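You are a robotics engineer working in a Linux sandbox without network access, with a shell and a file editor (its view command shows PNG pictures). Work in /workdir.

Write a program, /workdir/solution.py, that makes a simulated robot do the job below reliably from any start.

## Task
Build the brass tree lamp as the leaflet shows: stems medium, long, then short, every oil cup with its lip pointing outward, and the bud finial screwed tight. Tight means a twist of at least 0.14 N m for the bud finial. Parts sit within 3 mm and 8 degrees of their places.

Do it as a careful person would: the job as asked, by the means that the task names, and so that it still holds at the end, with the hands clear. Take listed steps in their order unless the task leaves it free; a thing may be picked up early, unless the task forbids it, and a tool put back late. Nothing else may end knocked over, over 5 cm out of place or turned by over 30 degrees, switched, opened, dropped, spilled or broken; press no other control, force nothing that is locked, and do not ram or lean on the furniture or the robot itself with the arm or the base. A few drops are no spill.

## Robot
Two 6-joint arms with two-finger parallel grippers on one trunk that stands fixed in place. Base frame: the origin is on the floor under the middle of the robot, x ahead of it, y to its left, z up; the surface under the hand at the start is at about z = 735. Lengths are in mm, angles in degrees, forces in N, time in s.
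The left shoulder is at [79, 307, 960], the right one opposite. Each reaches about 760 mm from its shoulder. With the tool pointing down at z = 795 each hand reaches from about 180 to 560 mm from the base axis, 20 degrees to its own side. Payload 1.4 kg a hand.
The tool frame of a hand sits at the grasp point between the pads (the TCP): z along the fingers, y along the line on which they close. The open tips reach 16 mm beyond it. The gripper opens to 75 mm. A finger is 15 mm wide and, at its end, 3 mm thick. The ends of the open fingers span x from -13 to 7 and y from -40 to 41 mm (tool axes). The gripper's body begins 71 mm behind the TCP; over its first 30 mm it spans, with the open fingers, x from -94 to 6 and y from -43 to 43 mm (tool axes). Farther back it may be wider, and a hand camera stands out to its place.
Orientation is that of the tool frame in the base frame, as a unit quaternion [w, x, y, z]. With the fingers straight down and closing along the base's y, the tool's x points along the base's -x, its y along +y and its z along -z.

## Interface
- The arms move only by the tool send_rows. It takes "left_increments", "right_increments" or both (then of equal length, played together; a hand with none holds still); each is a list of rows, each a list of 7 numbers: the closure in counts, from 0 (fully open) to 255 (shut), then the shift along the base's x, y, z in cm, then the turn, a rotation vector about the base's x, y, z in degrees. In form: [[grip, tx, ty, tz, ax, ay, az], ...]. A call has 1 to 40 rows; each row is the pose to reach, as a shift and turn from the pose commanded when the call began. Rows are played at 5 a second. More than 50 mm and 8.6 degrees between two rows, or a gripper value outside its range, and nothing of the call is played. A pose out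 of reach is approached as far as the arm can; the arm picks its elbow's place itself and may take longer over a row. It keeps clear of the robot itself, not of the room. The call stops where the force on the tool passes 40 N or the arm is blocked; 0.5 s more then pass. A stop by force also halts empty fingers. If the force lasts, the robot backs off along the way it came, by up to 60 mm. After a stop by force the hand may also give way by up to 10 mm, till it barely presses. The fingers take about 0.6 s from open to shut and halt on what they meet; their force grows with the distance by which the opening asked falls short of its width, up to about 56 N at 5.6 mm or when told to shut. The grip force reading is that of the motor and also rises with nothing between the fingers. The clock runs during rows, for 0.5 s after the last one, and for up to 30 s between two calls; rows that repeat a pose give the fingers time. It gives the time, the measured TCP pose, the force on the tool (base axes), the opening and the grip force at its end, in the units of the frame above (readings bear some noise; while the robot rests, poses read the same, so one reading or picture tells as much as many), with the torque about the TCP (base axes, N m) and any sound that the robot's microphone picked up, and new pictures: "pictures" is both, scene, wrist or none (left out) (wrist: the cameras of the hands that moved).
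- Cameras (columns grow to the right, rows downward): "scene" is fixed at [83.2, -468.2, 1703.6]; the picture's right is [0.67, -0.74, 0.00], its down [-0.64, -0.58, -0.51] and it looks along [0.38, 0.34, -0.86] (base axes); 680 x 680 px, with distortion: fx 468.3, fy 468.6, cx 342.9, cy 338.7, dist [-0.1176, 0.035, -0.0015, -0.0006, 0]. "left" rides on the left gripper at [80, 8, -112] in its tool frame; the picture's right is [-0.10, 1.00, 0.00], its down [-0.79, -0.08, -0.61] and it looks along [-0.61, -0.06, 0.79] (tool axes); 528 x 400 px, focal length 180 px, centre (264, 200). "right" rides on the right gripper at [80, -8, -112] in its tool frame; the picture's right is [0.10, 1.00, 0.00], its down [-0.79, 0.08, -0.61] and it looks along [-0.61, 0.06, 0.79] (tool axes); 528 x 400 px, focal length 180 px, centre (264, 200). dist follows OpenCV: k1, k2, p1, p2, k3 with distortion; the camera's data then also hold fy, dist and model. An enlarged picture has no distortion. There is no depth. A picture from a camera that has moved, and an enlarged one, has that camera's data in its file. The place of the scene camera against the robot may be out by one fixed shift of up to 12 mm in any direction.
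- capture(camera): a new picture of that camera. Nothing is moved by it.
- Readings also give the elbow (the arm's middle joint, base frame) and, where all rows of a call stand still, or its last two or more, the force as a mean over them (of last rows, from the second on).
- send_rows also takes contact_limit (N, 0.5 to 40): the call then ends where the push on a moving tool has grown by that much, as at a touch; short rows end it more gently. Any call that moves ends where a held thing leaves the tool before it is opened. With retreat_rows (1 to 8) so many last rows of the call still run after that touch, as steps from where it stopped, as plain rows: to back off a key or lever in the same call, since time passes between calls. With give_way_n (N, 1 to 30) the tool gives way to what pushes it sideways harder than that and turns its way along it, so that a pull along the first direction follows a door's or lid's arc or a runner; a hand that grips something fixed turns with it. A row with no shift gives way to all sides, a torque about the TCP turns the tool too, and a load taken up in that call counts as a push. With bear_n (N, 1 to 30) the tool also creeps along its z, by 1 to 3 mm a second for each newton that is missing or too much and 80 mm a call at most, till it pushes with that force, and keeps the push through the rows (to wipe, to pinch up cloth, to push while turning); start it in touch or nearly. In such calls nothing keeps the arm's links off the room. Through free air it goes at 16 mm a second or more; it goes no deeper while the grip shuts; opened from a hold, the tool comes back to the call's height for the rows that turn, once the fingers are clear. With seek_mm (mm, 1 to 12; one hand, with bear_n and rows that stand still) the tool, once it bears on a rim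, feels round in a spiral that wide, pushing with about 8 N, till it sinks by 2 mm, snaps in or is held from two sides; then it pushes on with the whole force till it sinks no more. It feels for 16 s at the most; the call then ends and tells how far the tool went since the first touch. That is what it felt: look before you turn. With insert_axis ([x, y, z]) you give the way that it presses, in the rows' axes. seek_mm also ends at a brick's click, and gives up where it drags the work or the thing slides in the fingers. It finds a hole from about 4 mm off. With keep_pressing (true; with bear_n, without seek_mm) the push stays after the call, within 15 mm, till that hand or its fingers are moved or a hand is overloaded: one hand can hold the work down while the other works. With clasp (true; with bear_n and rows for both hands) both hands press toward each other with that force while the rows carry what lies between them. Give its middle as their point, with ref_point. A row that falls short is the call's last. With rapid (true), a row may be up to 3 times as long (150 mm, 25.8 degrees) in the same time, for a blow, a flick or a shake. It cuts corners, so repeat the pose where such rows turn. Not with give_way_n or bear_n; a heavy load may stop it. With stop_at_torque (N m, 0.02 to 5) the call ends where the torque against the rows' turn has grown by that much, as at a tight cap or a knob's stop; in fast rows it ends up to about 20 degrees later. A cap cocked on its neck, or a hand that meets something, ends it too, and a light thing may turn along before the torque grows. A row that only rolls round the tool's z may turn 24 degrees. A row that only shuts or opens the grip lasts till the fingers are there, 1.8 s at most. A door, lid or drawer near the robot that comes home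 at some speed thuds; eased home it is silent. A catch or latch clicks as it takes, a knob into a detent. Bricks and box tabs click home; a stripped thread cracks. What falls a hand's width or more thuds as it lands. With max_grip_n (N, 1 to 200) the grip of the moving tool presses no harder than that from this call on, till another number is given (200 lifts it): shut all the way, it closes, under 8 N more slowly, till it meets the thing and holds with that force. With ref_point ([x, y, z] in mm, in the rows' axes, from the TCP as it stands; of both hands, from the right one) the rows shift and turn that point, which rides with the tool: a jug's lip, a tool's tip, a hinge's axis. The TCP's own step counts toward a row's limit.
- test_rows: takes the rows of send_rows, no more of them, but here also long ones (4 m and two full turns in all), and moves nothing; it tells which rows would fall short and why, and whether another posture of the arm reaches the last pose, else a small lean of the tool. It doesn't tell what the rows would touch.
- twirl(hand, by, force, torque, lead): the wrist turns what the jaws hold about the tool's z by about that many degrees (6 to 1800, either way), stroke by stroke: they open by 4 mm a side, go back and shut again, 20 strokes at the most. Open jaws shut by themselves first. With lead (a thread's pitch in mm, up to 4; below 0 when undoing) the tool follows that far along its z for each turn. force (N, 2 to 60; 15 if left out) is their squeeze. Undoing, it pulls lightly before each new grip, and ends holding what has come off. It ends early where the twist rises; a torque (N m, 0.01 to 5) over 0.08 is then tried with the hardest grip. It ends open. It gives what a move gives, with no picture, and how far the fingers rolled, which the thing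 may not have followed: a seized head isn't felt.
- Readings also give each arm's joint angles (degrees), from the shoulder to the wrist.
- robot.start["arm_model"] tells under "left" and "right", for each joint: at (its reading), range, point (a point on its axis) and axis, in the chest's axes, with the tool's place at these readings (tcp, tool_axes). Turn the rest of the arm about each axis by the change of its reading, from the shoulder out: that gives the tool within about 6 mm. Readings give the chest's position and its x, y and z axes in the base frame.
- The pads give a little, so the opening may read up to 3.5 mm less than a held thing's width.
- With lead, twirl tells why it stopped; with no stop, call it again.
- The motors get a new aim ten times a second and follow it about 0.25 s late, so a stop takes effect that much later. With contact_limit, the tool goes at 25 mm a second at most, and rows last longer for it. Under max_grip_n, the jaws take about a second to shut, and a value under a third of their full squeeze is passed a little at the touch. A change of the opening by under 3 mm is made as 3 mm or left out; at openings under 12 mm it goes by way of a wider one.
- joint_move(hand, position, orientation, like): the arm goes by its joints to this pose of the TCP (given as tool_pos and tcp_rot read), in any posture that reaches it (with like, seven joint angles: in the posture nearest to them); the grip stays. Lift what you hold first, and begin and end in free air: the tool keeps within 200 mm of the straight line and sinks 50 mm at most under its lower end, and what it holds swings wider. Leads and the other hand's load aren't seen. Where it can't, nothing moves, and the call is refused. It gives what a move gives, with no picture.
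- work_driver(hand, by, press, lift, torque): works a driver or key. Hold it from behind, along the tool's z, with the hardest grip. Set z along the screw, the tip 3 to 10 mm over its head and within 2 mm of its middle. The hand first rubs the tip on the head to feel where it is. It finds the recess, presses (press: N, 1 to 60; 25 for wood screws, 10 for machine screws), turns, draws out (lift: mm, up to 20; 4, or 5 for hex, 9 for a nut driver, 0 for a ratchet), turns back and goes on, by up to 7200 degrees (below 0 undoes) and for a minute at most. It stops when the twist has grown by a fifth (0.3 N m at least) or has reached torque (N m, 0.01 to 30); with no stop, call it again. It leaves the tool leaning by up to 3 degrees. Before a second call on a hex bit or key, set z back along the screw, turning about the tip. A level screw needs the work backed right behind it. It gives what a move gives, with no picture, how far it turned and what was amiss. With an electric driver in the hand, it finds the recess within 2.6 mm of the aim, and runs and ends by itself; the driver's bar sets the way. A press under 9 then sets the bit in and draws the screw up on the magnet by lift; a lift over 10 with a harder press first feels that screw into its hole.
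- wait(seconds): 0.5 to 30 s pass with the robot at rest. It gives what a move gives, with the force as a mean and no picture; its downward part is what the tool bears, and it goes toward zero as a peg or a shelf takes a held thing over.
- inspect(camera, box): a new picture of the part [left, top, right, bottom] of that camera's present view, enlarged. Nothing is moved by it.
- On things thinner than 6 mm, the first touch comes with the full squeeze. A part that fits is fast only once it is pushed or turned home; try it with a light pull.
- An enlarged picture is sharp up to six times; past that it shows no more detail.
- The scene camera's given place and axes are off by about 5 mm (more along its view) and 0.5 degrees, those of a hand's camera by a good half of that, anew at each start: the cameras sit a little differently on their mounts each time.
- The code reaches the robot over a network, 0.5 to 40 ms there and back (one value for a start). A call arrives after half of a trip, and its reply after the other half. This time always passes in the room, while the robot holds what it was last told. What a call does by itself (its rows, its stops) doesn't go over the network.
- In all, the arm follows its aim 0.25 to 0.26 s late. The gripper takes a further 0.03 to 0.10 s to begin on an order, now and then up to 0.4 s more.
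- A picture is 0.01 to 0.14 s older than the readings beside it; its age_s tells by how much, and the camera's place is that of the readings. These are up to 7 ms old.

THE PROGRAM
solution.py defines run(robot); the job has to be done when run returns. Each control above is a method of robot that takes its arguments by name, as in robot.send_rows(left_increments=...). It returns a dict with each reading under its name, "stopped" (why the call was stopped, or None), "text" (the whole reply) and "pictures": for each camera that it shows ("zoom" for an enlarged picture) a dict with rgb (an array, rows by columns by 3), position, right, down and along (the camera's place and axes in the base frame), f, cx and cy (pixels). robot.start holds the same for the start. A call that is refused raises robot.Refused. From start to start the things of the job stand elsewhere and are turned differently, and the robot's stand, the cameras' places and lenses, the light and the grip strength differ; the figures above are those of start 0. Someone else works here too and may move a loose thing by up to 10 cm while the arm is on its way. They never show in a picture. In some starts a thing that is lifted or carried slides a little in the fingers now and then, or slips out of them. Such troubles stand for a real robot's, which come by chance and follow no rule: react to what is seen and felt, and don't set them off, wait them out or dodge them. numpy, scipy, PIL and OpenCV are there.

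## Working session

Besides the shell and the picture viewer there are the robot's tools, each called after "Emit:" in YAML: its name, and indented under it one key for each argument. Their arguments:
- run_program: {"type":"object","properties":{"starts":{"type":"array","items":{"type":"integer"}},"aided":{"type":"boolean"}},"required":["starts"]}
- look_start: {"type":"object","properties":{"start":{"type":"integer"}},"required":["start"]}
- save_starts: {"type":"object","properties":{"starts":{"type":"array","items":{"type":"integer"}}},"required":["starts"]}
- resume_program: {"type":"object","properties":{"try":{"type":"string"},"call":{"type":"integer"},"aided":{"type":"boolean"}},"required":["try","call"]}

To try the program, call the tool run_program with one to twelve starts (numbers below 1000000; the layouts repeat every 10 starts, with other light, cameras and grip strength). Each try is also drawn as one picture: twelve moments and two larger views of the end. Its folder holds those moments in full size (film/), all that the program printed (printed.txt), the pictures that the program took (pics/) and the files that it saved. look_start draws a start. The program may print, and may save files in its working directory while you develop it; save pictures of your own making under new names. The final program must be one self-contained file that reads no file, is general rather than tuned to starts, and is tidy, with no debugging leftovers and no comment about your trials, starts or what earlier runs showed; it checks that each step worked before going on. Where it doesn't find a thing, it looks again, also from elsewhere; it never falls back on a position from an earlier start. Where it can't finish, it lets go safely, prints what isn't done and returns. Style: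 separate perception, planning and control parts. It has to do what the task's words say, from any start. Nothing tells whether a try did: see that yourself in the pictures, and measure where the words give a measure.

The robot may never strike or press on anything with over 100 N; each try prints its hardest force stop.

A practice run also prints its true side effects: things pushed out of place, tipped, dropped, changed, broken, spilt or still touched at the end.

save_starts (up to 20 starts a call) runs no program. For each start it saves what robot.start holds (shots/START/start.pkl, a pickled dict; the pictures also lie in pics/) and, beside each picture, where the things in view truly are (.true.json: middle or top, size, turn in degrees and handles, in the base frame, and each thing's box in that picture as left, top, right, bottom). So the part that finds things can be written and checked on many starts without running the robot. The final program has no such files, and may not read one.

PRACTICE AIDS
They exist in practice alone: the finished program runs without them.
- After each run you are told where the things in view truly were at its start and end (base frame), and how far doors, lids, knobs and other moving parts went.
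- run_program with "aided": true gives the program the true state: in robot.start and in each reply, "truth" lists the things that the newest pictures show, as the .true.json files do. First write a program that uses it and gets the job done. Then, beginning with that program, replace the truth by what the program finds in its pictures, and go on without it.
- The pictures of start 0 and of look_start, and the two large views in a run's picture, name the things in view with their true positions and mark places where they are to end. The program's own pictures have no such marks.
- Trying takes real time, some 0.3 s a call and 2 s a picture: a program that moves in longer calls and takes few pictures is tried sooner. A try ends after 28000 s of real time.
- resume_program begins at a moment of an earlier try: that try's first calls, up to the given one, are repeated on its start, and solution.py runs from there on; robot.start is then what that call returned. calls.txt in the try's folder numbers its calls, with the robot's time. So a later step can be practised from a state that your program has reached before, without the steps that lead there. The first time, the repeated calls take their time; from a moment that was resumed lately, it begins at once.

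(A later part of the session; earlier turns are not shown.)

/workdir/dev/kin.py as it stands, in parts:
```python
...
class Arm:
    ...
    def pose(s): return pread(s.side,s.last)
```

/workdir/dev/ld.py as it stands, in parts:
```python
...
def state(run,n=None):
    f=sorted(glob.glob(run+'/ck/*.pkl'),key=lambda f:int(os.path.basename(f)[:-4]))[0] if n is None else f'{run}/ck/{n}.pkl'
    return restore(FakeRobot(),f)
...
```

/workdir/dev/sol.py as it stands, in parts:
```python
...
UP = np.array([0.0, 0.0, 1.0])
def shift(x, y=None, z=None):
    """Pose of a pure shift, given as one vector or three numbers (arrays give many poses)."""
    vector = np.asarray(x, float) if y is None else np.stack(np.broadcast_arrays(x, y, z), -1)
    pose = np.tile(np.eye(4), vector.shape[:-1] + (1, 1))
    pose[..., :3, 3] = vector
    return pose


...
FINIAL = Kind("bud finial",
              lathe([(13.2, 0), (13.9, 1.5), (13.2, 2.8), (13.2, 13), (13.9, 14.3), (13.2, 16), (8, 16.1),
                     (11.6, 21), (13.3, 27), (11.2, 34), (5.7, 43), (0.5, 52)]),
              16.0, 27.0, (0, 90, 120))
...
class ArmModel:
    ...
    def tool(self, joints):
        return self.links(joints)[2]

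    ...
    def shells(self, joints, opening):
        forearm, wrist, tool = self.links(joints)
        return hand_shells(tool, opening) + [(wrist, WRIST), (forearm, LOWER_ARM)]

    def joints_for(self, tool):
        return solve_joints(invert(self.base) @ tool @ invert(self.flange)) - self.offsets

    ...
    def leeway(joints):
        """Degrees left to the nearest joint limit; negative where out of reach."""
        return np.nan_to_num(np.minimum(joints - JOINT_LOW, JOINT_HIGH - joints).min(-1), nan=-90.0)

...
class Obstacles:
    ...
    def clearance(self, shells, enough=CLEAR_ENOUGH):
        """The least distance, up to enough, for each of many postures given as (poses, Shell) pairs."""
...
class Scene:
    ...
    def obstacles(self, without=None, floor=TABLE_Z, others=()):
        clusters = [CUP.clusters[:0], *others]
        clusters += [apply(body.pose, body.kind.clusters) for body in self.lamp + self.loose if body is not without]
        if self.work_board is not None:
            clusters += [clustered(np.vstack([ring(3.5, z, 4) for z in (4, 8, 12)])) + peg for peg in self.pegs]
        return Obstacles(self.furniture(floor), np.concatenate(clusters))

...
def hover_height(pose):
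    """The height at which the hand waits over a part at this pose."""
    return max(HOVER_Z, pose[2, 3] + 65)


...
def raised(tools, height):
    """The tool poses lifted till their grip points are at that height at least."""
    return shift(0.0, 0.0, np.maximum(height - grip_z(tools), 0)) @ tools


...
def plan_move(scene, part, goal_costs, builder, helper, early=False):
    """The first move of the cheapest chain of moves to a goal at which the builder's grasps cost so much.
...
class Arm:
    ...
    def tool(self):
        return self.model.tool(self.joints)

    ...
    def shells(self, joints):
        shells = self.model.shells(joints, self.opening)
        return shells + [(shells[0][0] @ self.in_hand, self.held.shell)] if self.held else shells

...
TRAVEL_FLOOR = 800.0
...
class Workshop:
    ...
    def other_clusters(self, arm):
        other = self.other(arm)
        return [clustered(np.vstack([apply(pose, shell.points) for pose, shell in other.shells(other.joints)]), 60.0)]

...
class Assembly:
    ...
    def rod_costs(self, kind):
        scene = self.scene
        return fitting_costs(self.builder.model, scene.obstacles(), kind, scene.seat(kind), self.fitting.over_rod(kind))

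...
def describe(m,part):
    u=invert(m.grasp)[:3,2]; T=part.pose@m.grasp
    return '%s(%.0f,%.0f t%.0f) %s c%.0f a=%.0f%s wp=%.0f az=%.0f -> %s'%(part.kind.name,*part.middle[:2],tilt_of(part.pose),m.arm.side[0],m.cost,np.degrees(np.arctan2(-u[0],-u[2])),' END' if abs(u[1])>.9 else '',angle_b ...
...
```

```bash
cd /workdir && head -330 dev/src/g_build.py
```

```text
class Handling:
    """Takes loose parts and sets them down."""

    def __init__(self, shop):
        self.shop, self.scene = shop, shop.scene

    def sees(self, arm, part, radius):
        """Measures a loose part from where the arm is; tells whether it lies within the radius."""
        picture = self.shop.picture(arm, np.vstack([part.points + way for way in ring(radius, 0, 4)]))
        seen = measured(picture, part, radius, resting_spread(part.pose, 2.0), self.shop.brass(part), radius > 8)
        log('look', part.kind.name, '%.2f' % seen.match, twist_between(part.pose, seen.pose))  #dbg
        if seen.match > 0.55:
            part.pose = seen.pose
        return seen.match > 0.55

    def look_in_hand(self, arm):
        """Measures how the held part sits in the fingers."""
        load = arm.load
        picture = self.shop.picture(arm, np.vstack([load.points, load.points - 8 * UP]))
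        load.pose = picture.eye.pose @ invert(arm.model.mount) @ arm.in_hand
        seen = measured(picture, load, 10, IN_HAND_SPREAD, self.shop.brass())
        in_hand = arm.model.mount @ invert(picture.eye.pose) @ seen.pose
        log('in hand', load.kind.name, '%.2f' % seen.match, twist_between(arm.in_hand, in_hand), 'width %.1f' % arm.opening)  #dbg
        if seen.match > 0.45:
            arm.in_hand = in_hand

    def above_ground(self, tool, opening):
        """The tool pose, lifted a little if its fingertips would graze the table or a board."""
        tips = np.vstack([apply(tool @ finger, np.vstack(FINGER_SECTIONS[:2])) for finger in finger_poses(opening)])
        return shift(0, 0, np.clip(max(self.scene.support(tip) + 2 - tip[2] for tip in tips), 0, 4)) @ tool

    def take(self, move):
        """Takes a loose part and lifts it."""
        arm, part, shop = move.arm, move.part, self.shop
        kind, height = part.kind, hover_height(part.pose)
        shop.last_seen = part.middle
        arm.set_opening(move.opening)
        shop.travel(arm, arm.model.joints_for(raised(part.pose @ move.grasp, height)))
        shop.learn_posture(arm)
        if not self.sees(arm, part, 15):
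            shop.lose(part)
            raise Setback(f"the {kind.name} is not where it was")
        obstacles = self.scene.obstacles(part)
        if best_placing(arm.model, obstacles, part.pose[None], invert(move.grasp), move.opening, [height]) is None:
            raise Setback(f"the {kind.name} needs another grasp")
        above = shift(0, 0, kind.radius + 8 if not kind.reach else 35)
        arm.slide(above @ part.pose @ move.grasp)
        if not self.sees(arm, part, 5):
            shop.lose(part)
            raise Setback(f"the {kind.name} is not under the hand")
        tool = self.above_ground(part.pose @ move.grasp, move.opening)
        arm.slide(above @ tool)
        if arm.slide(tool, speed=40, contact_limit=14) and norm(arm.tool[:3, 3] - tool[:3, 3]) > 5:
            raise Setback(f"the fingers met something on the way to the {kind.name}")
        in_hand = invert(arm.tool) @ part.pose
        arm.shut(CARRY_SQUEEZE)
        log('gripped', kind.name, 'width %.1f of %.1f' % (arm.opening, move.width), twist_between(tool, arm.tool))  #dbg
        if abs(arm.opening - move.width) > 5:
            shop.lose(part)
            arm.open(move.opening)
            raise Setback(f"the fingers did not close on the {kind.name}")
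        self.scene.loose.remove(part)
        off_centre = apply(in_hand @ move.grasp, GRIP_POINT[None])[0, 1]
        arm.held, arm.in_hand, arm.taken_from = kind, shift(0, -off_centre, 0) @ in_hand, part.pose
        arm.slide(raised(arm.tool, height))
        self.look_in_hand(arm)

    def set_down(self, arm, poses, falls=False):
        """Stands or lays the held part at the handiest of the poses; gives it, unless it falls over there."""
        kind, opening = arm.held, min(arm.opening + 16, MAX_OPENING)
        pose = best_placing(arm.model, self.scene.obstacles(), poses, arm.in_hand, opening)
        if pose is None:
            raise Setback(f"no way to set the {kind.name} down")
        self.shop.travel(arm, arm.model.joints_for(raised(pose @ invert(arm.in_hand), HOVER_Z)))
        self.shop.learn_posture(arm)
        for height in (45, 14):
            tool = shift(0, 0, height) @ pose @ invert(arm.in_hand)
            if arm.slide(tool) or norm((arm.tool - tool)[:3, 3]) > 6:
                raise Setback(f"something is in the way of the {kind.name}")
        self.look_in_hand(arm)
        pose = nearest_equal(kind, pose, arm.load.pose)
        arm.slide(shift(0, 0, 8) @ pose @ invert(arm.in_hand), speed=40)
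        arm.slide(shift(0, 0, -1) @ pose @ invert(arm.in_hand), speed=20)
        arm.relax()
        show_now(self.shop, arm, 'down')  #dbg
        part = Body.of(kind, pose)
        arm.open(opening)
        arm.slide(raised(arm.tool, HOVER_Z))
        if falls:
            self.shop.last_seen = part.middle
            return None
        self.scene.loose.append(part)
        self.sees(arm, part, 12)
        return part

    def put_down(self, arm):
        """Gets rid of the held part at any free spot, upright if that can be."""
        kind, obstacles = arm.held, self.scene.obstacles()
        spots = list(itertools.islice(free_spots(self.scene, obstacles, kind, [arm], 25), 4))
        for attitude in (np.eye(4), turn("y", 180.0 * kind.reversible), arm.taken_from) if spots else ():
            poses = np.concatenate([resting_at(kind, turn("z", AROUND) @ attitude, spot) for spot in spots])
            if best_placing(arm.model, obstacles, poses, arm.in_hand, arm.opening + 16) is not None:
                return self.set_down(arm, poses)
        return self.set_down(arm, arm.taken_from[None])

    def fetch(self, parts, goal_costs, early=False):
        """Brings the handiest of the parts toward the builder's hand, by way of stops; tells whether it is there.

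        early: the part is only to be brought to a stop.
        """
        name, shop = parts[0].kind.name, self.shop
        for _ in range(4):
            moves = [plan_move(self.scene, part, goal_costs, shop.builder, shop.helper, early) for part in parts]
            move = min(filter(None, moves), key=lambda move: move.cost, default=None)
            if move is None:
                for part in parts:
                    shop.lose(part)
                raise Setback(f"no way to take the {name}")
            log('MOVE', describe(move, move.part))  #dbg
            self.scene.failed_grasps.append(move.part.pose @ move.grasp)
            self.take(move)
            self.scene.failed_grasps.pop()
            if move.stop is None:
                return True
            parts = [self.set_down(move.arm, move.part.kind.equals(move.stop), move.falls)]
            if early or move.falls:
                return False
        raise Setback(f"the {name} does not come to stand")


class Fitting:
    """Puts the part that the builder holds in its place on the lamp, and checks it there."""

    def __init__(self, shop, handling):
        self.shop, self.scene, self.handling = shop, shop.scene, handling
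        self.builder, self.helper = shop.builder, shop.helper
        self.side_view = False
        self.unchecked = None

    def watch(self, target):
        """Brings the helper's camera to look across the builder's line of sight."""
        sight = bearing(target - self.builder.model.camera(self.builder.joints)[:3, 3])
        across = np.clip(wrap(sight + 160, 180) - 70, -110, -30)
        self.side_view = self.shop.view(self.helper, target, across, 50, 260, beside_other=True)

    def sight(self, base, place, part=None):
        """Measures a part, or else the held one, and the base that it goes on, as the builder's camera sees them."""
        builder, shop = self.builder, self.shop
        points = np.vstack([(part or builder.load).points, ring(30, -35, 8) + (base.pose @ place)[:3, 3]])
        pictures = [shop.picture(builder, points)]
        tool = pictures[0].eye.pose @ invert(builder.model.mount)
        seen = Body.of(base.kind, base.pose, (1.5, 1.5, 4, 3, 3, 2) if base.kind.reach else (0.4, 0.4, 3, 3, 3, 2))
        stems = [stem for stem in self.scene.fitted if base.kind is FOOT and stem.kind.reversible and stem is not part]
        seen.pieces = seen.pieces + [apply(invert(base.pose) @ stem.pose, piece) for stem in stems for piece in stem.pieces]
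        clutter = shop.brass(base, part, *stems)
        if part is None:
            load = Body.of(builder.held, tool @ builder.in_hand, IN_HAND_SPREAD)
        else:
            load = Body.of(part.kind, part.pose, (3, 3, 6, 3, 3, 2))
        way = shift(image_shift(pictures[0], seen, 8, clutter + [load]))
        seen.pose, load.pose = way @ seen.pose, way @ load.pose if part else load.pose
        fit(pictures, [load, seen], (12, 8, 5), clutter)
        if part and part.kind.folds:
            load.pose = load.pose @ best_turn(pictures, load, clutter + [seen])
        if self.side_view:
            pictures.append(shop.picture(self.helper, points, (0.3, 0.3, 0.3, 5, 5, 5)))
            both = Body([apply(body.pose, piece) for body in (load, seen) for piece in body.pieces], np.eye(4))
            pictures[1].eye.pose = shift(-image_shift(pictures[1], both, 14, clutter)) @ pictures[1].eye.pose
        fit(pictures, [load, seen], (8, 6, 4, 3, 3), clutter)
        if part is None:
            log('sight %.2f %.2f' % (load.match, seen.match), twist_between(builder.in_hand, invert(tool) @ load.pose))  #dbg
            builder.in_hand = invert(tool) @ load.pose
        return load, seen

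    def line_up(self, base, place):
        """Steers the held part to the place by sight; gives the base as it was seen."""
        builder, kind = self.builder, self.builder.held
        for tolerance in (0, 1.0, 1.3, 1.6, 2.0, 2.5):
            load, seen = self.sight(base, place)
            if min(load.match, seen.match) < 0.35:
                raise Setback(f"the {kind.name} and its place are not to be seen")
            goal = seen.pose @ place
            if not kind.folds:
                goal = shift(goal[:3, 3] - load.pose[:3, 3]) @ aligned(load.pose, goal[:3, 2])
            error = twist_between(load.pose, goal)
            log('line up', error, 'base', twist_between(base.pose, seen.pose))  #dbg
            step = error * (0.6 if tolerance else 1.0)
            step[5] *= not tolerance or abs(error[5]) > 3
            tool = nudge(builder.load.pose, step) @ invert(builder.in_hand)
            builder.shift_aim(twist_between(builder.tool, tool), 15)
            if norm(error[3:5]) < tolerance and norm(error[:3]) < 1.5 * tolerance:
                return seen
        raise Setback(f"the {kind.name} does not line up")

    def insert(self, base, place, depth, slack):
        """Lines the held part up at a place, given in the frame of the base, and lowers it by the depth.

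        It may fall short of that by the slack. Gives the base as it was seen.
        """
        builder, goal = self.builder, base.pose @ place
        self.shop.travel(builder, builder.model.joints_for(shift(0, 0, 22) @ goal @ invert(builder.in_hand)))
        self.handling.look_in_hand(builder)
        builder.slide(shift(0, 0, 6) @ goal @ invert(builder.in_hand), 40)
        self.watch(goal[:3, 3])
        for _ in range(3):
            seen = self.line_up(base, place)
            down = -seen.pose[:3, 2]
            way = depth + (seen.pose @ place - builder.load.pose)[:3, 3] @ down
            went = builder.push(down * (way + 1), 18)
            log('inserted %.1f of %.1f' % (went, way))  #dbg
            show_now(self.shop, builder, 'entered')  #dbg
            if went > way - slack:
                return seen
            builder.push(-down * (way + 1), 30)
        raise Setback(f"the {builder.held.name} does not go into its place")

    def over_rod(self, kind):
        """The heights through which the hand lowers a part down the rod."""
        top = self.scene.foot.pose[2, 3] + ROD_HEIGHT + kind.grip_height
        return [top + 30, top - 20, top - 70]

    def start_on_rod(self, depth, slack):
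        """Brings the held part by the depth over the rod's end; gives the way down the rod."""
        builder, scene, kind = self.builder, self.scene, self.builder.held
        seat = best_placing(builder.model, scene.obstacles(), kind.equals(scene.seat(kind)), builder.in_hand,
                            builder.opening + 16, self.over_rod(kind))
        if seat is None:
            raise Setback(f"the {kind.name} does not sit well in the fingers")
        if seat[2, 2] < 0:
            seat, builder.in_hand = seat @ kind.flip, builder.in_hand @ kind.flip
        place = invert(scene.foot.pose) @ seat
        place[2, 3] = ROD_HEIGHT + HOVER_GAP
        self.unchecked = scene.foot, Body.of(kind, scene.seat(kind))
        if kind is FINIAL:
            self.unchecked[1].pose = scene.foot.pose @ shift(0, 0, ROD_HEIGHT - depth)
        return -self.insert(scene.foot, place, HOVER_GAP + depth, slack).pose[:3, 2]

    def release(self):
        """Lets the held part go in its place, backs off and checks it."""
        base, part = self.unchecked
        self.builder.relax()
        show_now(self.shop, self.builder, 'seated')  #dbg
        self.builder.open(self.builder.opening + 16)
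        self.scene.fitted.append(part)
        self.shop.withdraw(self.builder)
        if not self.check(base, part):
            raise Setback(f"the {part.kind.name} did not stay in its place")

    def thread(self):
        """Slides the held stem or crown down the rod."""
        builder, seat = self.builder, self.scene.seat(self.builder.held)
        down = self.start_on_rod(14, 4.0)
        for short, speed in ((16, 50), (4, 18)):
            builder.push(down * max(builder.load.pose[2, 3] - seat[2, 3] - short, 1), speed)
        self.release()

    def seat_cup(self, crown, socket):
        """Lowers the held cup into the socket; if the crown has crept round, the cup brings it back."""
        builder, scene, place = self.builder, self.scene, invert(crown.pose) @ socket
        if best_placing(builder.model, scene.obstacles(), socket[None], builder.in_hand, builder.opening + 16,
                        [hover_height(socket)]) is None:
            raise Setback("the cup does not sit well in the fingers")
        self.unchecked = crown, Body.of(CUP, socket)
        depth = SOCKET_RIM - SOCKET_FLOOR + 6
        seen = self.insert(crown, shift(0, 0, depth) @ place, depth, 2.7)
        back = wrap(bearing(scene.seat(crown.kind)[:3, 0]) - bearing(seen.pose[:3, 0]), 360 / crown.kind.folds)
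        back = np.clip(back, -20, 20) if abs(back) > 3 else 0.0
        log('crown back', back)  #dbg
        if back:
            builder.swing(seen.pose[:3, 3], back)
        scene.move_crown(crown, (turn("z", back) @ seen.pose)[:3, :3])
        self.unchecked[1].pose = crown.pose @ place
        self.release()

    def sightings(self, base, part, from_here):
        """The poses of a part on the lamp, measured against its base, from one side after the other."""
        builder, place = self.builder, invert(base.pose) @ part.pose
        outward = bearing(part.middle - builder.model.shoulder[:3, 3])
        for azimuth in [None] * from_here + [0, 45, -45]:
            if azimuth is not None:
                self.side_view = False
                if not self.shop.view(builder, part.middle, outward + azimuth, 35 if part.kind is CUP else 50, 190):
                    continue
            seen, under = self.sight(base, place, part)
            log('CHECK', part.kind.name, '%.2f %.2f' % (seen.match, under.match), twist_between(place, invert(under.pose) @ seen.pose), 'base', twist_between(base.pose, under.pose))  #dbg
            if seen.match > 0.55:
                yield base.pose @ invert(under.pose) @ seen.pose if under.match > 0.5 else seen.pose

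    def check(self, base, part, from_here=True):
        """Tells whether a fitted part sits well. One that does not counts as loose or, if unseen, as missing."""
        scene, pose = self.scene, None
        for pose in self.sightings(base, part, from_here):
            if sits_well(part, pose):
                if part.kind.reach:
                    scene.move_crown(part, pose[:3, :3])
                self.unchecked = None
                return True
        scene.fitted.remove(part)
        self.shop.last_seen, self.unchecked = part.middle, None
        if pose is not None and part.kind is CUP:
            scene.loose.append(Body.of(CUP, pose))
        return False

    def review(self):
        """After a setback at the lamp: finds the foot again, and looks whether the part has dropped into its place."""
        base, part = self.unchecked
        offset = invert(base.pose) @ part.pose
        self.shop.find_foot()
        part.pose = base.pose @ offset
        if part not in self.scene.fitted and part.kind in self.shop.missing():
            self.scene.fitted.append(part)
        if part in self.scene.fitted:
            self.check(base, part, from_here=False)
        self.unchecked = None


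class Screwing:
    """Screws the finial down the rod, stroke by stroke."""

    def __init__(self, shop, fitting):
        self.shop, self.scene, self.builder, self.fitting = shop, shop.scene, shop.builder, fitting
        self.idle_lags = []

    def start(self):
        """Sets the held finial on the rod's end, turns it back, and then forward till the thread has taken."""
        builder, fitting = self.builder, self.fitting
        fitting.start_on_rod(THREAD_LEAD_IN, 3.0)
        fitting.side_view = False
        self.shop.park(self.shop.helper)
        builder.push(-UP, 18)
```

```bash
cd /workdir && tail -n +331 dev/src/g_build.py; cat dev/src/y_debug.py
```

```text
        point = builder.load.pose[:3, 3]
        forward, back = turning_range(builder.model, self.scene.obstacles(), builder.tool, point, builder.opening + 16)
        log('first stroke', forward, back)  #dbg
        builder.swing(point, back)
        builder.swing(point, -min(back - forward, back + 45, 120), 0.5)
        fitting.release()

    def grip(self, finial, tool):
        """Swings the open hand round the finial to that pose and grips; gives the gap left under the finial."""
        builder, stem = self.builder, self.scene.on_rod(SHORT)
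        builder.swing(finial.pose[:3, 3], wrap(bearing(tool[:3, 1]) - bearing(builder.tool[:3, 1])))
        seen, under = self.fitting.sight(stem, invert(stem.pose) @ finial.pose, finial)
        if seen.match < 0.4:
            self.fitting.unchecked = self.scene.foot, finial
            raise Setback("the finial is not to be seen on the rod")
        way = (seen.pose - finial.pose)[:3, 3]
        builder.slide(shift(way) @ tool, 30)
        builder.shut(SCREW_SQUEEZE)
        if abs(builder.opening - FINIAL.grip_width) > 4:
            raise Setback("the fingers did not close on the finial")
        finial.pose = shift(way) @ finial.pose
        log('grip %.2f %.2f' % (seen.match, under.match), way, 'gap %.1f' % (seen.pose[2, 3] - under.pose[2, 3] - SHORT.height), 'z %.1f' % seen.pose[2, 3], 'w %.1f' % builder.opening)  #dbg
        return seen.pose[2, 3] - under.pose[2, 3] - SHORT.height

    def stroke(self, finial, angle):
        """Turns the gripped finial clockwise by the angle; tells whether a rising twist stopped that."""
        builder, sink = self.builder, THREAD_PITCH * angle / 360
        stopped = builder.swing(finial.pose[:3, 3], -angle, sink + 0.4, stop_at_torque=SEATING_TORQUE)
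        log('stroke', angle, stopped and 'STOP', builder.lag, builder.reading('moment'))  #dbg
        if stopped and "torque" not in stopped:
            raise Setback(f"the hand stopped in a stroke: {stopped}")
        if not stopped:
            self.idle_lags.append(builder.lag[2])
        return bool(stopped)

    def pull_tight(self, finial, angle):
        """Turns on in small steps till the soft wrist trails by as much as a tight finial makes it; tells if it did."""
        builder, idle = self.builder, np.median(self.idle_lags or [0.5])
        for _ in range(int(min(angle, 72) / 3)):
            builder.swing(finial.pose[:3, 3], -3.0)
            log('  twist', builder.lag, builder.reading('moment'), 'w %.1f' % builder.opening)  #dbg
            if builder.lag[2] - idle > TIGHT_LAG:
                return True
        return False

    def tighten(self):
        builder, finial = self.builder, self.scene.on_rod(FINIAL)
        obstacles, stiff = self.scene.obstacles(finial), False
        self.fitting.side_view = False
        self.shop.park(self.shop.helper)
        tool, angle = plan_stroke(builder.model, obstacles, finial, SCREW_OPENING)
        if angle < 30:
            raise Setback("there is no room to turn the finial")
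        midway = turn_about(finial.pose[:3, 3], -angle / 2) @ tool
        builder.set_opening(SCREW_OPENING + 10)
        self.shop.travel(builder, builder.model.joints_for(shift(clear_way(builder.model, obstacles, midway, SCREW_OPENING)) @ midway))
        builder.slide(midway, 60)
        for _ in range(int(360 * 10 / angle)):
            tool, angle = plan_stroke(builder.model, obstacles, finial, SCREW_OPENING, tool)
            gap, tight = self.grip(finial, tool), False
            checkpoint(self.assembly, 'stroke')  #dbg
            if not stiff:
                stiff = self.stroke(finial, angle)
            elif gap < 3.5:
                tight, stiff = self.pull_tight(finial, angle), False
            else:
                stiff = self.back_off(finial, angle)
            builder.open(SCREW_OPENING)
            if tight:
                builder.swing(finial.pose[:3, 3], wrap(bearing(midway[:3, 1]) - bearing(builder.tool[:3, 1])))
                self.shop.withdraw(self.builder)
                return
        raise Setback("the finial does not come tight")

    def back_off(self, finial, angle):
        """Undoes a finial that binds before it is down, as one does that has started askew."""
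        builder, point = self.builder, finial.pose[:3, 3]
        for _ in range(2):
            builder.open(SCREW_OPENING)
            builder.swing(point, -angle)
            builder.shut(SCREW_SQUEEZE)
            builder.swing(point, angle, -THREAD_PITCH * angle / 360)
        return False


class Assembly:
    """Goes through the leaflet's steps, and picks up the thread after each setback."""

    def __init__(self, robot):
        self.shop = Workshop(robot)
        self.scene, self.builder = self.shop.scene, self.shop.builder
        self.handling = Handling(self.shop)
        self.fitting = Fitting(self.shop, self.handling)
        self.screwing = Screwing(self.shop, self.fitting)
        self.screwing.assembly = self  #dbg
        self.surveyed = self.tight = self.checked = False

    def look_round(self):
        self.shop.get_bearings()
        self.shop.survey()
        self.surveyed = True

    def loose(self, kind):
        """The loose parts of a kind; missing ones are searched for first."""
        self.shop.search(kind)
        parts = [part for part in self.scene.loose if part.kind is kind]
        if not parts:
            raise Setback(f"no {kind.name} is to be found")
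        return parts

    def rod_costs(self, kind):
        scene = self.scene
        return fitting_costs(self.builder.model, scene.obstacles(), kind, scene.seat(kind), self.fitting.over_rod(kind))

    def clear_behind(self):
        """Brings forward the parts to which the growing lamp would bar the way."""
        for kind in STACK[2:]:
            part = self.loose(kind)[0]
            if self.shop.arm_for(part.middle) is self.builder:
                now, later = (picking_costs(self.builder.model, scene.obstacles(part), part)[0].min()
                              for scene in (self.scene, self.scene.finished()))
                log('behind', part.kind.name, now, later)  #dbg
                if later > now + 2:
                    self.handling.fetch([part], self.rod_costs(kind), early=True)

    def stack(self, kind):
        if kind is LOWER_CROWN:
            self.clear_behind()
        if self.handling.fetch(self.loose(kind), self.rod_costs(kind)):
            (self.screwing.start if kind is FINIAL else self.fitting.thread)()

    def hang_cup(self, crown):
        """Fills the farthest free socket; a cup that sits badly in one is set right first."""
        scene, cups = self.scene, self.loose(CUP)
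        free = [socket for socket, cup in zip(sockets_of(crown), scene.cups_on(crown)) if cup is None]
        socket = max(free, key=lambda socket: norm(socket[:3, 3] - self.builder.model.shoulder[:3, 3]))
        for stray, near in itertools.product(cups, free):
            if norm(stray.middle - near[:3, 3]) < 40:
                socket, cups = near, [stray]
        costs = fitting_costs(self.builder.model, scene.obstacles(cups[0]), CUP, socket, [hover_height(socket)])
        if self.handling.fetch(cups, costs):
            self.fitting.seat_cup(crown, socket)

    def tighten(self):
        self.screwing.tighten()
        self.tight = True

    def check_cups(self):
        """Looks once more at every cup of the finished lamp."""
        crowns = [self.scene.on_rod(kind) for kind in CROWN_YAW]
        cups = [(crown, cup) for crown in crowns for cup in self.scene.cups_on(crown)]
        self.checked = all([self.fitting.check(crown, cup, from_here=False) for crown, cup in cups])

    def steps_left(self):
        """The steps that are not done, in their order, as (description, action)."""
        if not self.surveyed:
            yield "finding the parts", self.look_round
        for kind in STACK:
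            part = self.scene.on_rod(kind)
            if part is None:
                yield f"fitting the {kind.name}", functools.partial(self.stack, kind)
            for _ in range(self.scene.cups_on(part).count(None) if part else kind.folds):
                yield f"setting a cup on the {kind.name}", functools.partial(self.hang_cup, part)
        if not self.tight:
            yield "tightening the finial", self.tighten
        if not self.checked:
            yield "checking the cups", self.check_cups

    def free_hands(self):
        """Brings both hands, empty, into free air. A part that is on the rod already is let go there."""
        shop, scene = self.shop, self.scene
        for arm in shop.arms:
            if arm.closure == 255 and (not arm.held or scene.round_rod(arm.load)):
                shop.last_seen = arm.tool[:3, 3]
                arm.open(arm.opening + 16)
            if grip_z(arm.tool) < HOVER_Z - 5 and not scene.near_rod(arm.tool[:3, 3]):
                arm.slide(raised(arm.tool, HOVER_Z))
            elif not arm.held and scene.obstacles().clearance(arm.shells(arm.joints[None]))[0] < 10:
                shop.withdraw(arm)
            if arm.held:
                self.handling.put_down(arm)

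    def build(self):
        """Works till the lamp is done, or till many tries in a row bring it no farther."""
        fewest, tries = np.inf, 0
        while steps := list(self.steps_left()):
            fewest, tries = min(fewest, len(steps)), 0 if len(steps) < fewest else tries + 1
            if tries > MOST_TRIES:
                return
            description, action = steps[0]
            checkpoint(self, description)  #dbg
            try:
                if self.surveyed:
                    self.free_hands()
                (self.fitting.review if self.fitting.unchecked else action)()
            except (Setback, ValueError) as setback:
                print(f"Setback in {description}: {setback}")
                log('SETBACK', setback, '' if isinstance(setback, Setback) else traceback.format_exc())  #dbg

    def leave(self):
        """Lets go of whatever is held and takes both hands away from the lamp."""
        for action in (self.free_hands, self.free_hands, *(functools.partial(self.shop.park, arm) for arm in self.shop.arms)):
            try:
                action()
            except (Setback, ValueError) as setback:
                print(f"Setback in taking the hands away: {setback}")


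def run(robot):
    robot = Spy(robot)  #dbg
    assembly = Assembly(robot)
    assembly = resumed(robot, assembly)  #dbg
    assembly.build()
    assembly.leave()
    undone = list(dict.fromkeys(description for description, _ in assembly.steps_left()))
    print("Not done: " + "; ".join(undone) if undone else "The lamp is built and the finial is tight.")
import pickle, time, os, sys, traceback
np.set_printoptions(precision=2, suppress=True, linewidth=170)
NAMES={'medium lamp stem':MEDIUM,'long lamp stem':LONG,'short lamp stem':SHORT,'four-armed crown':LOWER_CROWN,'three-armed crown':UPPER_CROWN,'brass oil cup':CUP,'bud finial':FINIAL,'lamp foot':FOOT}
class D:
    calls=0; t=0; n=0; shots=[]; truth={}; on=False
def log(*a):
    if D.on: print('[%d %.0fs c%.0f]'%(D.calls,D.t,time.process_time()),*a,file=open('log.txt','a'),flush=True)
class Spy:
    def __init__(s,robot): s.r=robot; s.start=robot.start; s.Refused=robot.Refused; D.on=True; s.note(robot.start)
    def note(s,r):
        D.t=r.get('time',D.t)
        if r.get('truth'): D.truth=r['truth']
    def __getattr__(s,name):
        def call(**kw):
            r=getattr(s.r,name)(**kw); D.calls+=1; s.note(r)
            if r.get('stopped'): log('STOPPED',r['stopped'])
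            if name not in('capture','inspect'): pickle.dump((D.calls,name,kw,{k:v for k,v in r.items() if k not in('pictures',)}),open('calls.pkl','ab'))
            extra=[l for l in r['text'].split('\n') if not l.startswith(('time:','left_','right_','chest','stopped')) and 'joints allow' not in l]
            if extra and name=='send_rows' and any(extra): log('TEXT',' / '.join(extra)[:300])
            return r
        return call
def overlay(p,bodies,clutter=()):
    im=p.rgb.copy()
    for b in bodies:
        pts,uv,n=p.outline(b,p.mask([*clutter,*[o for o in bodies if o is not b and o.colour=='brass']]))
        if not len(pts): continue
        off,w=p.edge_offsets(b.colour,uv,n,3)
        for (u,v),o,ww in zip(uv,off,w): cv2.circle(im,(int(round(u)),int(round(v))),1 if p.focal>250 else 0,(255,0,255) if abs(o)<1.5 and ww>.3 else (255,0,0),-1)
    return im
def show(tag,p,bodies,clutter=()):
    if not D.on: return
    im=overlay(p,bodies,clutter); cv2.putText(im,'%d %s'%(D.calls,tag),(4,16),0,.5,(255,255,0),1)
    os.makedirs('dbg',exist_ok=True); D.n+=1; cv2.imwrite('dbg/%03d_%d_%s.jpg'%(D.n,D.calls,tag.split()[0]),im[...,::-1],[1,85])
_fit=fit
def fit(pictures,bodies,reaches,clutter=()):
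    e0=[p.eye.pose for p in pictures]; _fit(pictures,bodies,reaches,clutter)
    if not D.on: return
    who=sys._getframe(1).f_code.co_name
    if who=='track': who=sys._getframe(3).f_code.co_name
    if who not in('explain_blob','<genexpr>') and reaches[-1]<=3:
        for p,e in zip(pictures,e0): show(who+' '+' '.join('%.2f'%b.match for b in bodies),p,bodies,clutter)
        if who in('learn_posture','find_mount','find_foot','measure_board'): log('  fit',who,np.array([b.match for b in bodies]),*[twist_between(e,p.eye.pose) for p,e in zip(pictures,e0) if max(p.eye.spread)>0])
_find=find_parts
def find_parts(pictures,wanted,known,*a):
    F=_find(pictures,wanted,known,*a)
    for p in pictures: show('find',p,F,known)
    for b in F: log('  found',b.kind.name,b.middle,'tilt %.0f yaw %.0f match %.2f'%(tilt_of(b.pose),bearing(b.pose[:3,0]),b.match))
    return F
def describe(m,part):
    u=invert(m.grasp)[:3,2]; T=part.pose@m.grasp
    return '%s(%.0f,%.0f t%.0f) %s c%.0f a=%.0f%s wp=%.0f az=%.0f -> %s'%(part.kind.name,*part.middle[:2],tilt_of(part.pose),m.arm.side[0],m.cost,np.degrees(np.arctan2(-u[0],-u[2])),' END' if abs(u[1])>.9 else '',angle_between(T[:3,2],-UP),bearing(T[:3,1])-90,'goal' if m.stop is None else '(%.0f,%.0f t%.0f)'%(*m.stop[:2,3],tilt_of(m.stop)))
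def show_now(shop,arm,tag):
    log(tag,'F',arm.reading('contact_force'),'M',arm.reading('moment'),'lag',arm.lag)
    show(tag,shop.picture(arm,ring(60,0,8)+arm.tool[:3,3]),shop.scene.lamp+shop.loads)

_play=Arm.play
def play(self,rows,**o):
    c=self.commanded; r=_play(self,rows,**o); want=self.model.read_pose(np.asarray(rows)[-1])
    if D.on: print('[%d %.0fs]'%(D.calls,D.t),self.side[0],len(rows),'lag',twist_between(want,self.read_pose),'F',self.reading('contact_force'),'M',self.reading('moment'),'w %.1f'%self.opening,'q',self.joints.round(),o or '',r or '',file=open('moves.txt','a'))
    return r
Arm.play=play
KINDS={k.name:k for k in KIT+[FOOT]}
class Pk(pickle.Pickler):
    def persistent_id(s,o):
        if isinstance(o,Kind): return 'K'+o.name
        if isinstance(o,Spy): return 'R'
        if isinstance(o,type) and o.__name__ in globals() and globals()[o.__name__] is o and o.__module__==Body.__module__: return 'C'+o.__name__
    def reducer_override(s,o):
        if type(o).__module__==Body.__module__ and hasattr(o,'__dict__') and not isinstance(o,type) and not callable(o):
            return (object.__new__,(type(o),),{k:v for k,v in o.__dict__.items() if k!='reply'})
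        return NotImplemented
def checkpoint(A,tag):
    log('==== CKPT',tag); os.makedirs('ck',exist_ok=True)
    try:
        with open('ck/%d.pkl'%D.calls,'wb') as f: Pk(f).dump(A)
    except Exception as e: log('ckpt failed',repr(e))
def restore(robot,path):
    class U(pickle.Unpickler):
        def persistent_load(s,i): return KINDS[i[1:]] if i[0]=='K' else robot if i=='R' else globals()[i[1:]]
    A=U(open(path,'rb')).load(); D.calls=int(os.path.basename(path)[:-4])
    r=robot.start if 'right_tool_pos' in robot.start else robot.wait(seconds=.5)
    for arm in (A.shop.builder,A.shop.helper): arm.reply=r
    return A
RESUME=None
def resumed(robot,A):
    return restore(robot,RESUME) if RESUME else A
```

```bash
cd /workdir && cat dev/mock.py; cat dev/ld.py; cat dev/ed.py; cat dev/lg.sh; cat dev/m.py; ls /tmp/mock0/ck /tmp/mock5/ck | head -50
```

```text
"""Local stand-in for the robot: kinematics with errors + flat renderer. usage: mock.py layout [seed] [move] [slip]"""
import sys,os,runpy,pickle,json,time,traceback
os.environ['OMP_NUM_THREADS']='1'
sys.path.insert(0,'/workdir/dev')
import io,contextlib
with contextlib.redirect_stdout(io.StringIO()):
    from p1 import *
class Refused(Exception): pass
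class Mock:
    Refused=Refused
    def __init__(s,layout,seed,flags):
        s.rng=rng=np.random.default_rng(seed); s.flags=flags; st=pickle.load(open(f'/workdir/shots/{layout}/start.pkl','rb')); s.sc=scene_of(layout,rng); s.t=0; s.A={}
        while sum(b.kind is CUP for b in s.sc.loose)<7:
            p=s.sc.parts_board.pose[:3,3]+[rng.uniform(-80,80),rng.uniform(0,140),0]
            if min(norm(b.middle[:2]-p[:2])-b.kind.radius for b in s.sc.loose)>40: s.sc.loose.append(Body.of(CUP,shift(p)@turn('z',rng.uniform(0,360))))
        s.parts=s.sc.loose
        for side in('left','right'):
            a=A(side); a.cmd=pread(side,st); a.mount=invert(a.cmd)@cam_pose(st['pictures'][side]); a.model.mount=nudge(a.mount,rng.normal(size=6)*[.2,.2,.2,2.3,1.5,1.8])
            a.model._use(rng.normal(size=18)*([.4]*3+[7]*3+[1.7]*6+[0]*6)); a.q=a.model.read_joints(a.cmd); a.open=75.; a.held=None; s.A[side]=a
        s.start={**s.read(),'arm_model':st['arm_model'],'chest position':st['chest position'],'pictures':{k:s.shot(k) for k in s.A},'truth':[]}
    def read(s,stopped=None):
        r={'time':s.t,'stopped':stopped,'text':''}
        for k,a in s.A.items():
            P=a.model.read_pose(a.q); r[k+'_tool_pos']=list(P[:3,3]+s.rng.normal(size=3)*.1); r[k+'_tcp_rot']=list(np.roll(Rotation.from_matrix(P[:3,:3]).as_quat(),1))
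            r[k+'_gripper_width']=a.open; r[k+'_contact_force']=list(s.rng.normal(size=3)); r[k+'_moment']=list(s.rng.normal(size=3)*.03); r[k+'_finger_force']=0.
        return r
    def shot(s,side,b=(0,0,528,400)):
        a=s.A[side]; k=528/(b[2]-b[0]); f=179.8*k; c=(np.array([264,200])-b[:2])*k; C=a.model.camera(a.q); im=np.empty((800,1056,3),np.uint8); im[:]=(120,150,190); L=[]
        def add(P,col,bias=0):
            l=apply(invert(C),P)
            if l[:,2].max()<12: return
            if l[:,2].min()<12:
                i,j=np.nonzero((l[:,2]>12)[:,None]&(l[:,2]<=12)[None]); t=((12-l[i,2])/(l[j,2]-l[i,2]))[:,None]; l=np.vstack([l[l[:,2]>12],l[i]*(1-t)+l[j]*t])
            L.append((norm(l.mean(0))+bias,cv2.convexHull((((c+f*l[:,:2]/l[:,2:])*2-.5)*16).round().astype(np.int32)),col))
        for bd in s.sc.boards: add(apply(bd.pose,bd.pieces[0]),(70,110,75),1e4)
        for bd in [s.sc.foot]+s.parts:
            for p in bd.pieces: add(apply(bd.pose,p),(200,160,50))
        for o in s.A.values():
            T=o.model.tool(o.q)
            for F in finger_poses(o.open):
                for p in FINGER_PIECES: add(apply(T@F,p),(45,45,45),-100*(o is a))
            for p in HAND_PIECES: add(apply(T,p),(45,45,45))
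        for _,h,col in sorted(L,key=lambda x:-x[0]): cv2.fillConvexPoly(im,h,col,shift=4)
        R=a.model.read_pose(a.q)@a.mount
        return dict(rgb=cv2.GaussianBlur(cv2.resize(im,(528,400),interpolation=cv2.INTER_AREA),(0,0),.6),f=f,cx=c[0],cy=c[1],position=list(R[:3,3]),right=list(R[:3,0]),down=list(R[:3,1]),along=list(R[:3,2]))
    def capture(s,camera): return {'text':'','pictures':{camera:s.shot(camera)}}
    def inspect(s,camera,box):
        assert 0<=box[0]<box[2]<=528 and 0<=box[1]<box[3]<=400,box
        return {'text':'','pictures':{'zoom':s.shot(camera,np.array(box))}}
    def wait(s,seconds): s.t+=seconds; return s.read()
    def settle(s,b):
        P=b.pose
        if b.kind.reversible and P[2,2]<-.7: P=P@shift(b.kind.middle)@turn('y',180)@shift(-b.kind.middle)
        foot=s.sc.foot.pose[:3,3]; up=aligned(P,UP)
        if norm(P[:2,3]-foot[:2])<4 and tilt_of(P)<10:
            z=787+sum(o.kind.height for o in s.parts if o is not b and norm(o.pose[:2,3]-foot[:2])<1)
            if b.kind is FINIAL: z=max(z,min(P[2,3]+.3,975))
            print('   MOCK on rod',b.kind.name,'off',P[:3,3]-[*foot[:2],z],'tilt %.1f yaw %.0f'%(tilt_of(P),bearing(P[:3,0]))); b.pose=make_pose(up[:3,:3],[*foot[:2],z]); return
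        for o in s.parts:
            for S in sockets_of(o):
                if b.kind is CUP and norm(S[:2,3]-P[:2,3])<4: print('   MOCK in socket',twist_between(S,P)); b.pose=make_pose(up[:3,:3],S[:3,3]); return
        if tilt_of(P)<20: P=up
        dz=s.sc.support(b.middle)-apply(P,b.kind.corners)[:,2].min(); b.pose=shift(0,0,dz)@P; print('   MOCK set down',b.kind.name,b.middle,'fall %.1f'%-dz)
    def send_rows(s,pictures=None,**kw):
        (key,rows),=[(k,v) for k,v in kw.items() if k.endswith('increments')]; a=s.A[key.split('_')[0]]; assert 1<=len(rows)<=40; c0=prev=a.cmd; stopped=None
        for r in rows:
            assert 0<=r[0]<=255; P=nudge(c0,np.r_[r[4:],np.array(r[1:4])*10]); t=twist_between(prev,P); assert norm(t[:3])<=8.6 and norm(t[3:])<=50,t; prev=P
            q=a.model.read_joints(P); assert a.model.leeway(q)>-1.5,q; a.q=q; T=a.model.tool(q); want=75*(1-r[0]/255); s.t+=.2
            if a.held:
                a.held.pose=T@a.inh
                if want>a.open: b=a.held; a.held=None; s.settle(b)
                elif norm(a.held.middle[:2]-s.sc.foot.pose[:2,3])<8: pass
                elif 'slip' in s.flags and s.rng.random()<.02: a.inh=nudge(a.inh,s.rng.normal(size=6)*[0,4,0,2,0,2]); print('   MOCK slide')
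                elif 'drop' in s.flags and s.rng.random()<.004: b=a.held; a.held=None; print('   MOCK DROP'); s.settle(b); stopped='the held thing left the tool'; a.open=0; break
            if not a.held:
                for b in s.parts if want<a.open else []:
                    l=apply(invert(T)@b.pose,b.kind.corners if b.kind is not CUP and not b.kind.reach else np.vstack(b.pieces[:2] if b.kind.reach else b.pieces[:-1])); m=(l[:,2]<16)&(l[:,0]<7)&(l[:,2]>-20)&(l[:,0]>-20)
                    g=apply(invert(T)@b.pose,np.array([[0,0,b.kind.grip_height],b.kind.middle]))
                    if norm((g-GRIP_POINT)*[1,.6,1]).min()<7 and want<np.ptp(l[m,1]):
                        print('   MOCK grip',b.kind.name,g[0]-GRIP_POINT); a.held=b; a.inh=shift(0,-(l[m,1].max()+l[m,1].min())/2,0)@invert(T)@b.pose; want=np.ptp(l[m,1])-.5; break
                a.open=want
            sc=copy.copy(s.sc); sc.loose=[b for b in s.parts if b is not a.held and norm(apply(invert(T),b.middle[None])[0]-GRIP_POINT)>18]
            c=sc.obstacles().clearance(a.model.shells(q[None],a.open))[0]
            if c<0.3: print('   MOCK COLLISION %.1f'%c,a.side,T[:3,3])
            if 'move' in s.flags:
                for b in s.parts:
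                    if 130<norm(b.middle-T[:3,3])<170 and b.middle[2]<780 and not hasattr(b,'mv'):
                        b.mv=1
                        for _ in range(20*(s.rng.random()<.3)):
                            p=b.middle+heading(s.rng.uniform(0,360))*s.rng.uniform(40,100)
                            if 330<p[0]<600 and abs(s.sc.edge_distance(p))>20 and p[1]<s.sc.parts_board.pose[1,3]+150 and min(norm(o.points[:,:2]-p[:2]).min() for o in s.parts+[s.sc.foot] if o is not b)>b.kind.radius+10: b.pose=shift(p-b.middle)@b.pose; print('   MOCK MOVED'); s.settle(b); break
        if 'stop_at_torque' in kw:
            s.strokes=getattr(s,'strokes',0)+1
            if s.strokes>19: stopped='the torque grew'
        elif getattr(s,'strokes',0)>19 and a.held and a.held.kind is FINIAL and len(rows)<3: a.q=a.model.read_joints(nudge(prev,np.r_[0,0,3.,0,0,0]))
        a.cmd=prev; s.t+=.5; a.q=a.q+s.rng.normal(size=6)*.06
        if a.held: a.held.pose=a.model.tool(a.q)@a.inh
        return s.read(stopped)
if __name__=='__main__':
    os.chdir('/workdir'); m=Mock(int(sys.argv[1]),int(sys.argv[2]) if len(sys.argv)>2 else 0,sys.argv[3:]); d='/tmp/mock'+sys.argv[1]; os.system(f'rm -rf {d}; mkdir -p {d}'); os.chdir(d)
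    runpy.run_path('/workdir/solution.py')['run'](m); print('mock time',m.t,'cpu',time.process_time())
import sys,io,contextlib,glob,os
sys.path.insert(0,'/workdir/dev')
src=open('/workdir/dev/sol.py').read(); exec(compile(src,'sol.py','exec'))
import json
def cam_pose(c): return make_pose(Rotation.from_matrix(np.array([c['right'],c['down'],c['along']]).T).as_matrix(),c['position'])
class FakeRobot:
    start={'right_tool_pos':0}
def state(run,n=None):
    f=sorted(glob.glob(run+'/ck/*.pkl'),key=lambda f:int(os.path.basename(f)[:-4]))[0] if n is None else f'{run}/ck/{n}.pkl'
    return restore(FakeRobot(),f)
def calls(run):
    out={}; f=open(run+'/calls.pkl','rb')
    try:
        while 1: c=pickle.load(f); out[c[0]]=c[1:]
    except EOFError: return out
def pic(A,f,side=None,opening=75.,spread=FIXED):
    c=json.load(open(f[:-4]+'.json')); P=cam_pose(c)
    arm=A.shop.builder if (side or ('left' if 'left' in f else 'right'))=='right' else A.shop.helper
    q=arm.model.read_joints(P@invert(arm.read_mount))
    p=Picture(cv2.imread(f)[...,::-1].copy(),c['f'],(c['cx']-.5,c['cy']-.5),Body([],arm.model.camera(q),spread),[i for i in hand_shells(arm.model.tool(q),opening) if i[1] is not CAMERA],A.scene.ledges); p.joints=q; p.arm=arm
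    return p
def sub(f,a,b,n=1):
    f='/workdir/dev/src/'+[x for x in __import__('os').listdir('/workdir/dev/src') if x.startswith(f)][0]
    s=open(f).read(); assert s.count(a)>=1,(f,a); assert n==0 or s.count(a)==1,('many',f,a); open(f,'w').write(s.replace(a,b))
def between(f,a,b,new):
    f='/workdir/dev/src/'+[x for x in __import__('os').listdir('/workdir/dev/src') if x.startswith(f)][0]
    s=open(f).read(); i=s.index(a); j=s.index(b,i+1) if b else len(s); open(f,'w').write(s[:i]+new+s[j:])
#!/bin/bash
# usage: lg.sh run from to  (call numbers)
(sed 's/^/L /' $1/log.txt; [ -n "$4" ] && sed 's/^/M /' $1/moves.txt) | awk -v a=$2 -v b=$3 '{n=substr($2,2)+0; if(n>=a&&n<=b) print n, $0}' | sort -s -n -k1,1 | cut -d' ' -f3- | sed 's/  */ /g; s/\[ /[/g; s/ c[0-9]*\]/]/; s/ \]/]/g; s/stopped in row/row/' | grep -v "${SKIP:-fit learn_posture}" | cut -c1-${W:-175}
import sys,glob,cv2,numpy as np
# usage: m.py dir ncol pattern...   (numbers = dbg index, a-b ranges)
d=sys.argv[1]; n=int(sys.argv[2]); F=[]
for p in sys.argv[3:]:
    if p.replace('-','').isdigit():
        a,b=(p.split('-')*2)[:2]; F+=[f for i in range(int(a),int(b)+1) for f in glob.glob(f'{d}/dbg/{i:03d}_*')]
    else: F+=sorted(glob.glob(f'{d}/dbg/*{p}*')) if '/' not in p else sorted(glob.glob(p if p.startswith(('runs','/')) else f'{d}/{p}'))
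ims=[cv2.imread(f) for f in F]; ims=[cv2.resize(i,(int(i.shape[1]*400/i.shape[0]),400),interpolation=cv2.INTER_AREA) for i in ims]
w=max(i.shape[1] for i in ims); ims=[np.pad(i,((0,0),(0,w-i.shape[1]),(0,0))) for i in ims]; ims+=[ims[0]*0]*(-len(ims)%n)
im=np.vstack([np.hstack(ims[i:i+n]) for i in range(0,len(ims),n)]); k=min(1,1600/im.shape[1]); cv2.imwrite('/workdir/view/a.png',cv2.resize(im,None,fx=k,fy=k,interpolation=cv2.INTER_AREA)); print([f.split('/')[-1] for f in F])
/tmp/mock0/ck:
0.pkl
137.pkl
138.pkl
61.pkl

/tmp/mock5/ck:
0.pkl
137.pkl
150.pkl
199.pkl
203.pkl
245.pkl
296.pkl
353.pkl
405.pkl
436.pkl
466.pkl
501.pkl
511.pkl
577.pkl
61.pkl
630.pkl
640.pkl
649.pkl
658.pkl
667.pkl
676.pkl
685.pkl
694.pkl
703.pkl
712.pkl
```

```bash
cd /workdir && cat > dev/t5.py <<'E'
from ld import *
A=state('/tmp/mock0',138); shop=A.shop; b=shop.builder
class R: pass
def fake(arm):
    P=arm.commanded; arm.reply={f'{arm.side}_tool_pos':P[:3,3],f'{arm.side}_tcp_rot':np.roll(Rotation.from_matrix(P[:3,:3]).as_quat(),1),f'{arm.side}_gripper_width':45.}
for a in shop.arms: fake(a)
part=[p for p in A.scene.loose if p.kind is FINIAL][0]
m=plan_move(A.scene,part,A.rod_costs(FINIAL),b,shop.helper,True); print(describe(m,part))
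goal=b.model.joints_for(raised(part.pose@m.grasp,hover_height(part.pose))); print(b.aim,goal)
for room in (45,30,12):
    ob=A.scene.obstacles(floor=TRAVEL_FLOOR-room/2,others=shop.other_clusters(b))
    print(room,ob.clearance(b.shells(np.array([b.aim,goal])),room))
    T=b.model.tool(goal)
    for way in (50*UP,110*UP,200*UP,-60*T[:3,2],-130*T[:3,2]):
        q=b.model.joints_for(shift(way)@T); print(way,q,b.model.leeway(q), ob.clearance(b.shells(np.nan_to_num(q)[None]),room))
print(A.scene.foot.pose[:3,3])
E
cd dev && python3 t5.py; tail -5 /tmp/mock0/log.txt
```

```text
bud finial(674,-271 t90) r c78 a=120 wp=33 az=-13 -> (288,-584 t90)
[ 14.36   7.23 151.5  -32.24  14.53   8.76] [ 0.55 63.39 42.33 43.61 -3.91 18.53]
45 [31 12]
[ 0.  0. 50.] [ 0.58 67.83 22.15 59.35 -3.89 18.55] 0.1502573700615102 [13]
[  0.   0. 110.] [ 0.61   nan   nan   nan -3.88 18.58] -90.0 [45]
[  0.   0. 200.] [ 0.66   nan   nan   nan -3.85 18.62] -90.0 [45]
[-32.58  -4.92  50.15] [ 0.09 50.7  54.62 44.05 -4.17 18.14] 32.61858130892939 [-7]
[-70.58 -10.66 108.65] [-0.53 39.49 60.66 49.25 -4.51 17.62] 38.656343001009844 [22]
30 [30 12]
[ 0.  0. 50.] [ 0.58 67.83 22.15 59.35 -3.89 18.55] 0.1502573700615102 [13]
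[  0.   0. 110.] [ 0.61   nan   nan   nan -3.88 18.58] -90.0 [30]
[  0.   0. 200.] [ 0.66   nan   nan   nan -3.85 18.62] -90.0 [30]
[-32.58  -4.92  50.15] [ 0.09 50.7  54.62 44.05 -4.17 18.14] 32.61858130892939 [-7]
[-70.58 -10.66 108.65] [-0.53 39.49 60.66 49.25 -4.51 17.62] 38.656343001009844 [22]
12 [12 12]
[ 0.  0. 50.] [ 0.58 67.83 22.15 59.35 -3.89 18.55] 0.1502573700615102 [12]
[  0.   0. 110.] [ 0.61   nan   nan   nan -3.88 18.58] -90.0 [12]
[  0.   0. 200.] [ 0.66   nan   nan   nan -3.85 18.62] -90.0 [12]
[-32.58  -4.92  50.15] [ 0.09 50.7  54.62 44.05 -4.17 18.14] 32.61858130892939 [-7]
[-70.58 -10.66 108.65] [-0.53 39.49 60.66 49.25 -4.51 17.62] 38.656343001009844 [12]
[ 480.89 -245.31  747.  ]
[138 163s c52] behind three-armed crown 3.1526796435121236 3.1526796435121236
[138 163s c52] behind short stem 2.2852901699279786 2.2852901699279786
[138 163s c53] behind bud finial 8.890255150780636 25.839155595918324
[138 163s c53] MOVE bud finial(674,-271 t90) r c78 a=120 wp=33 az=-13 -> (288,-584 t90)
[138 163s c54] SETBACK no free way for the right arm 
```

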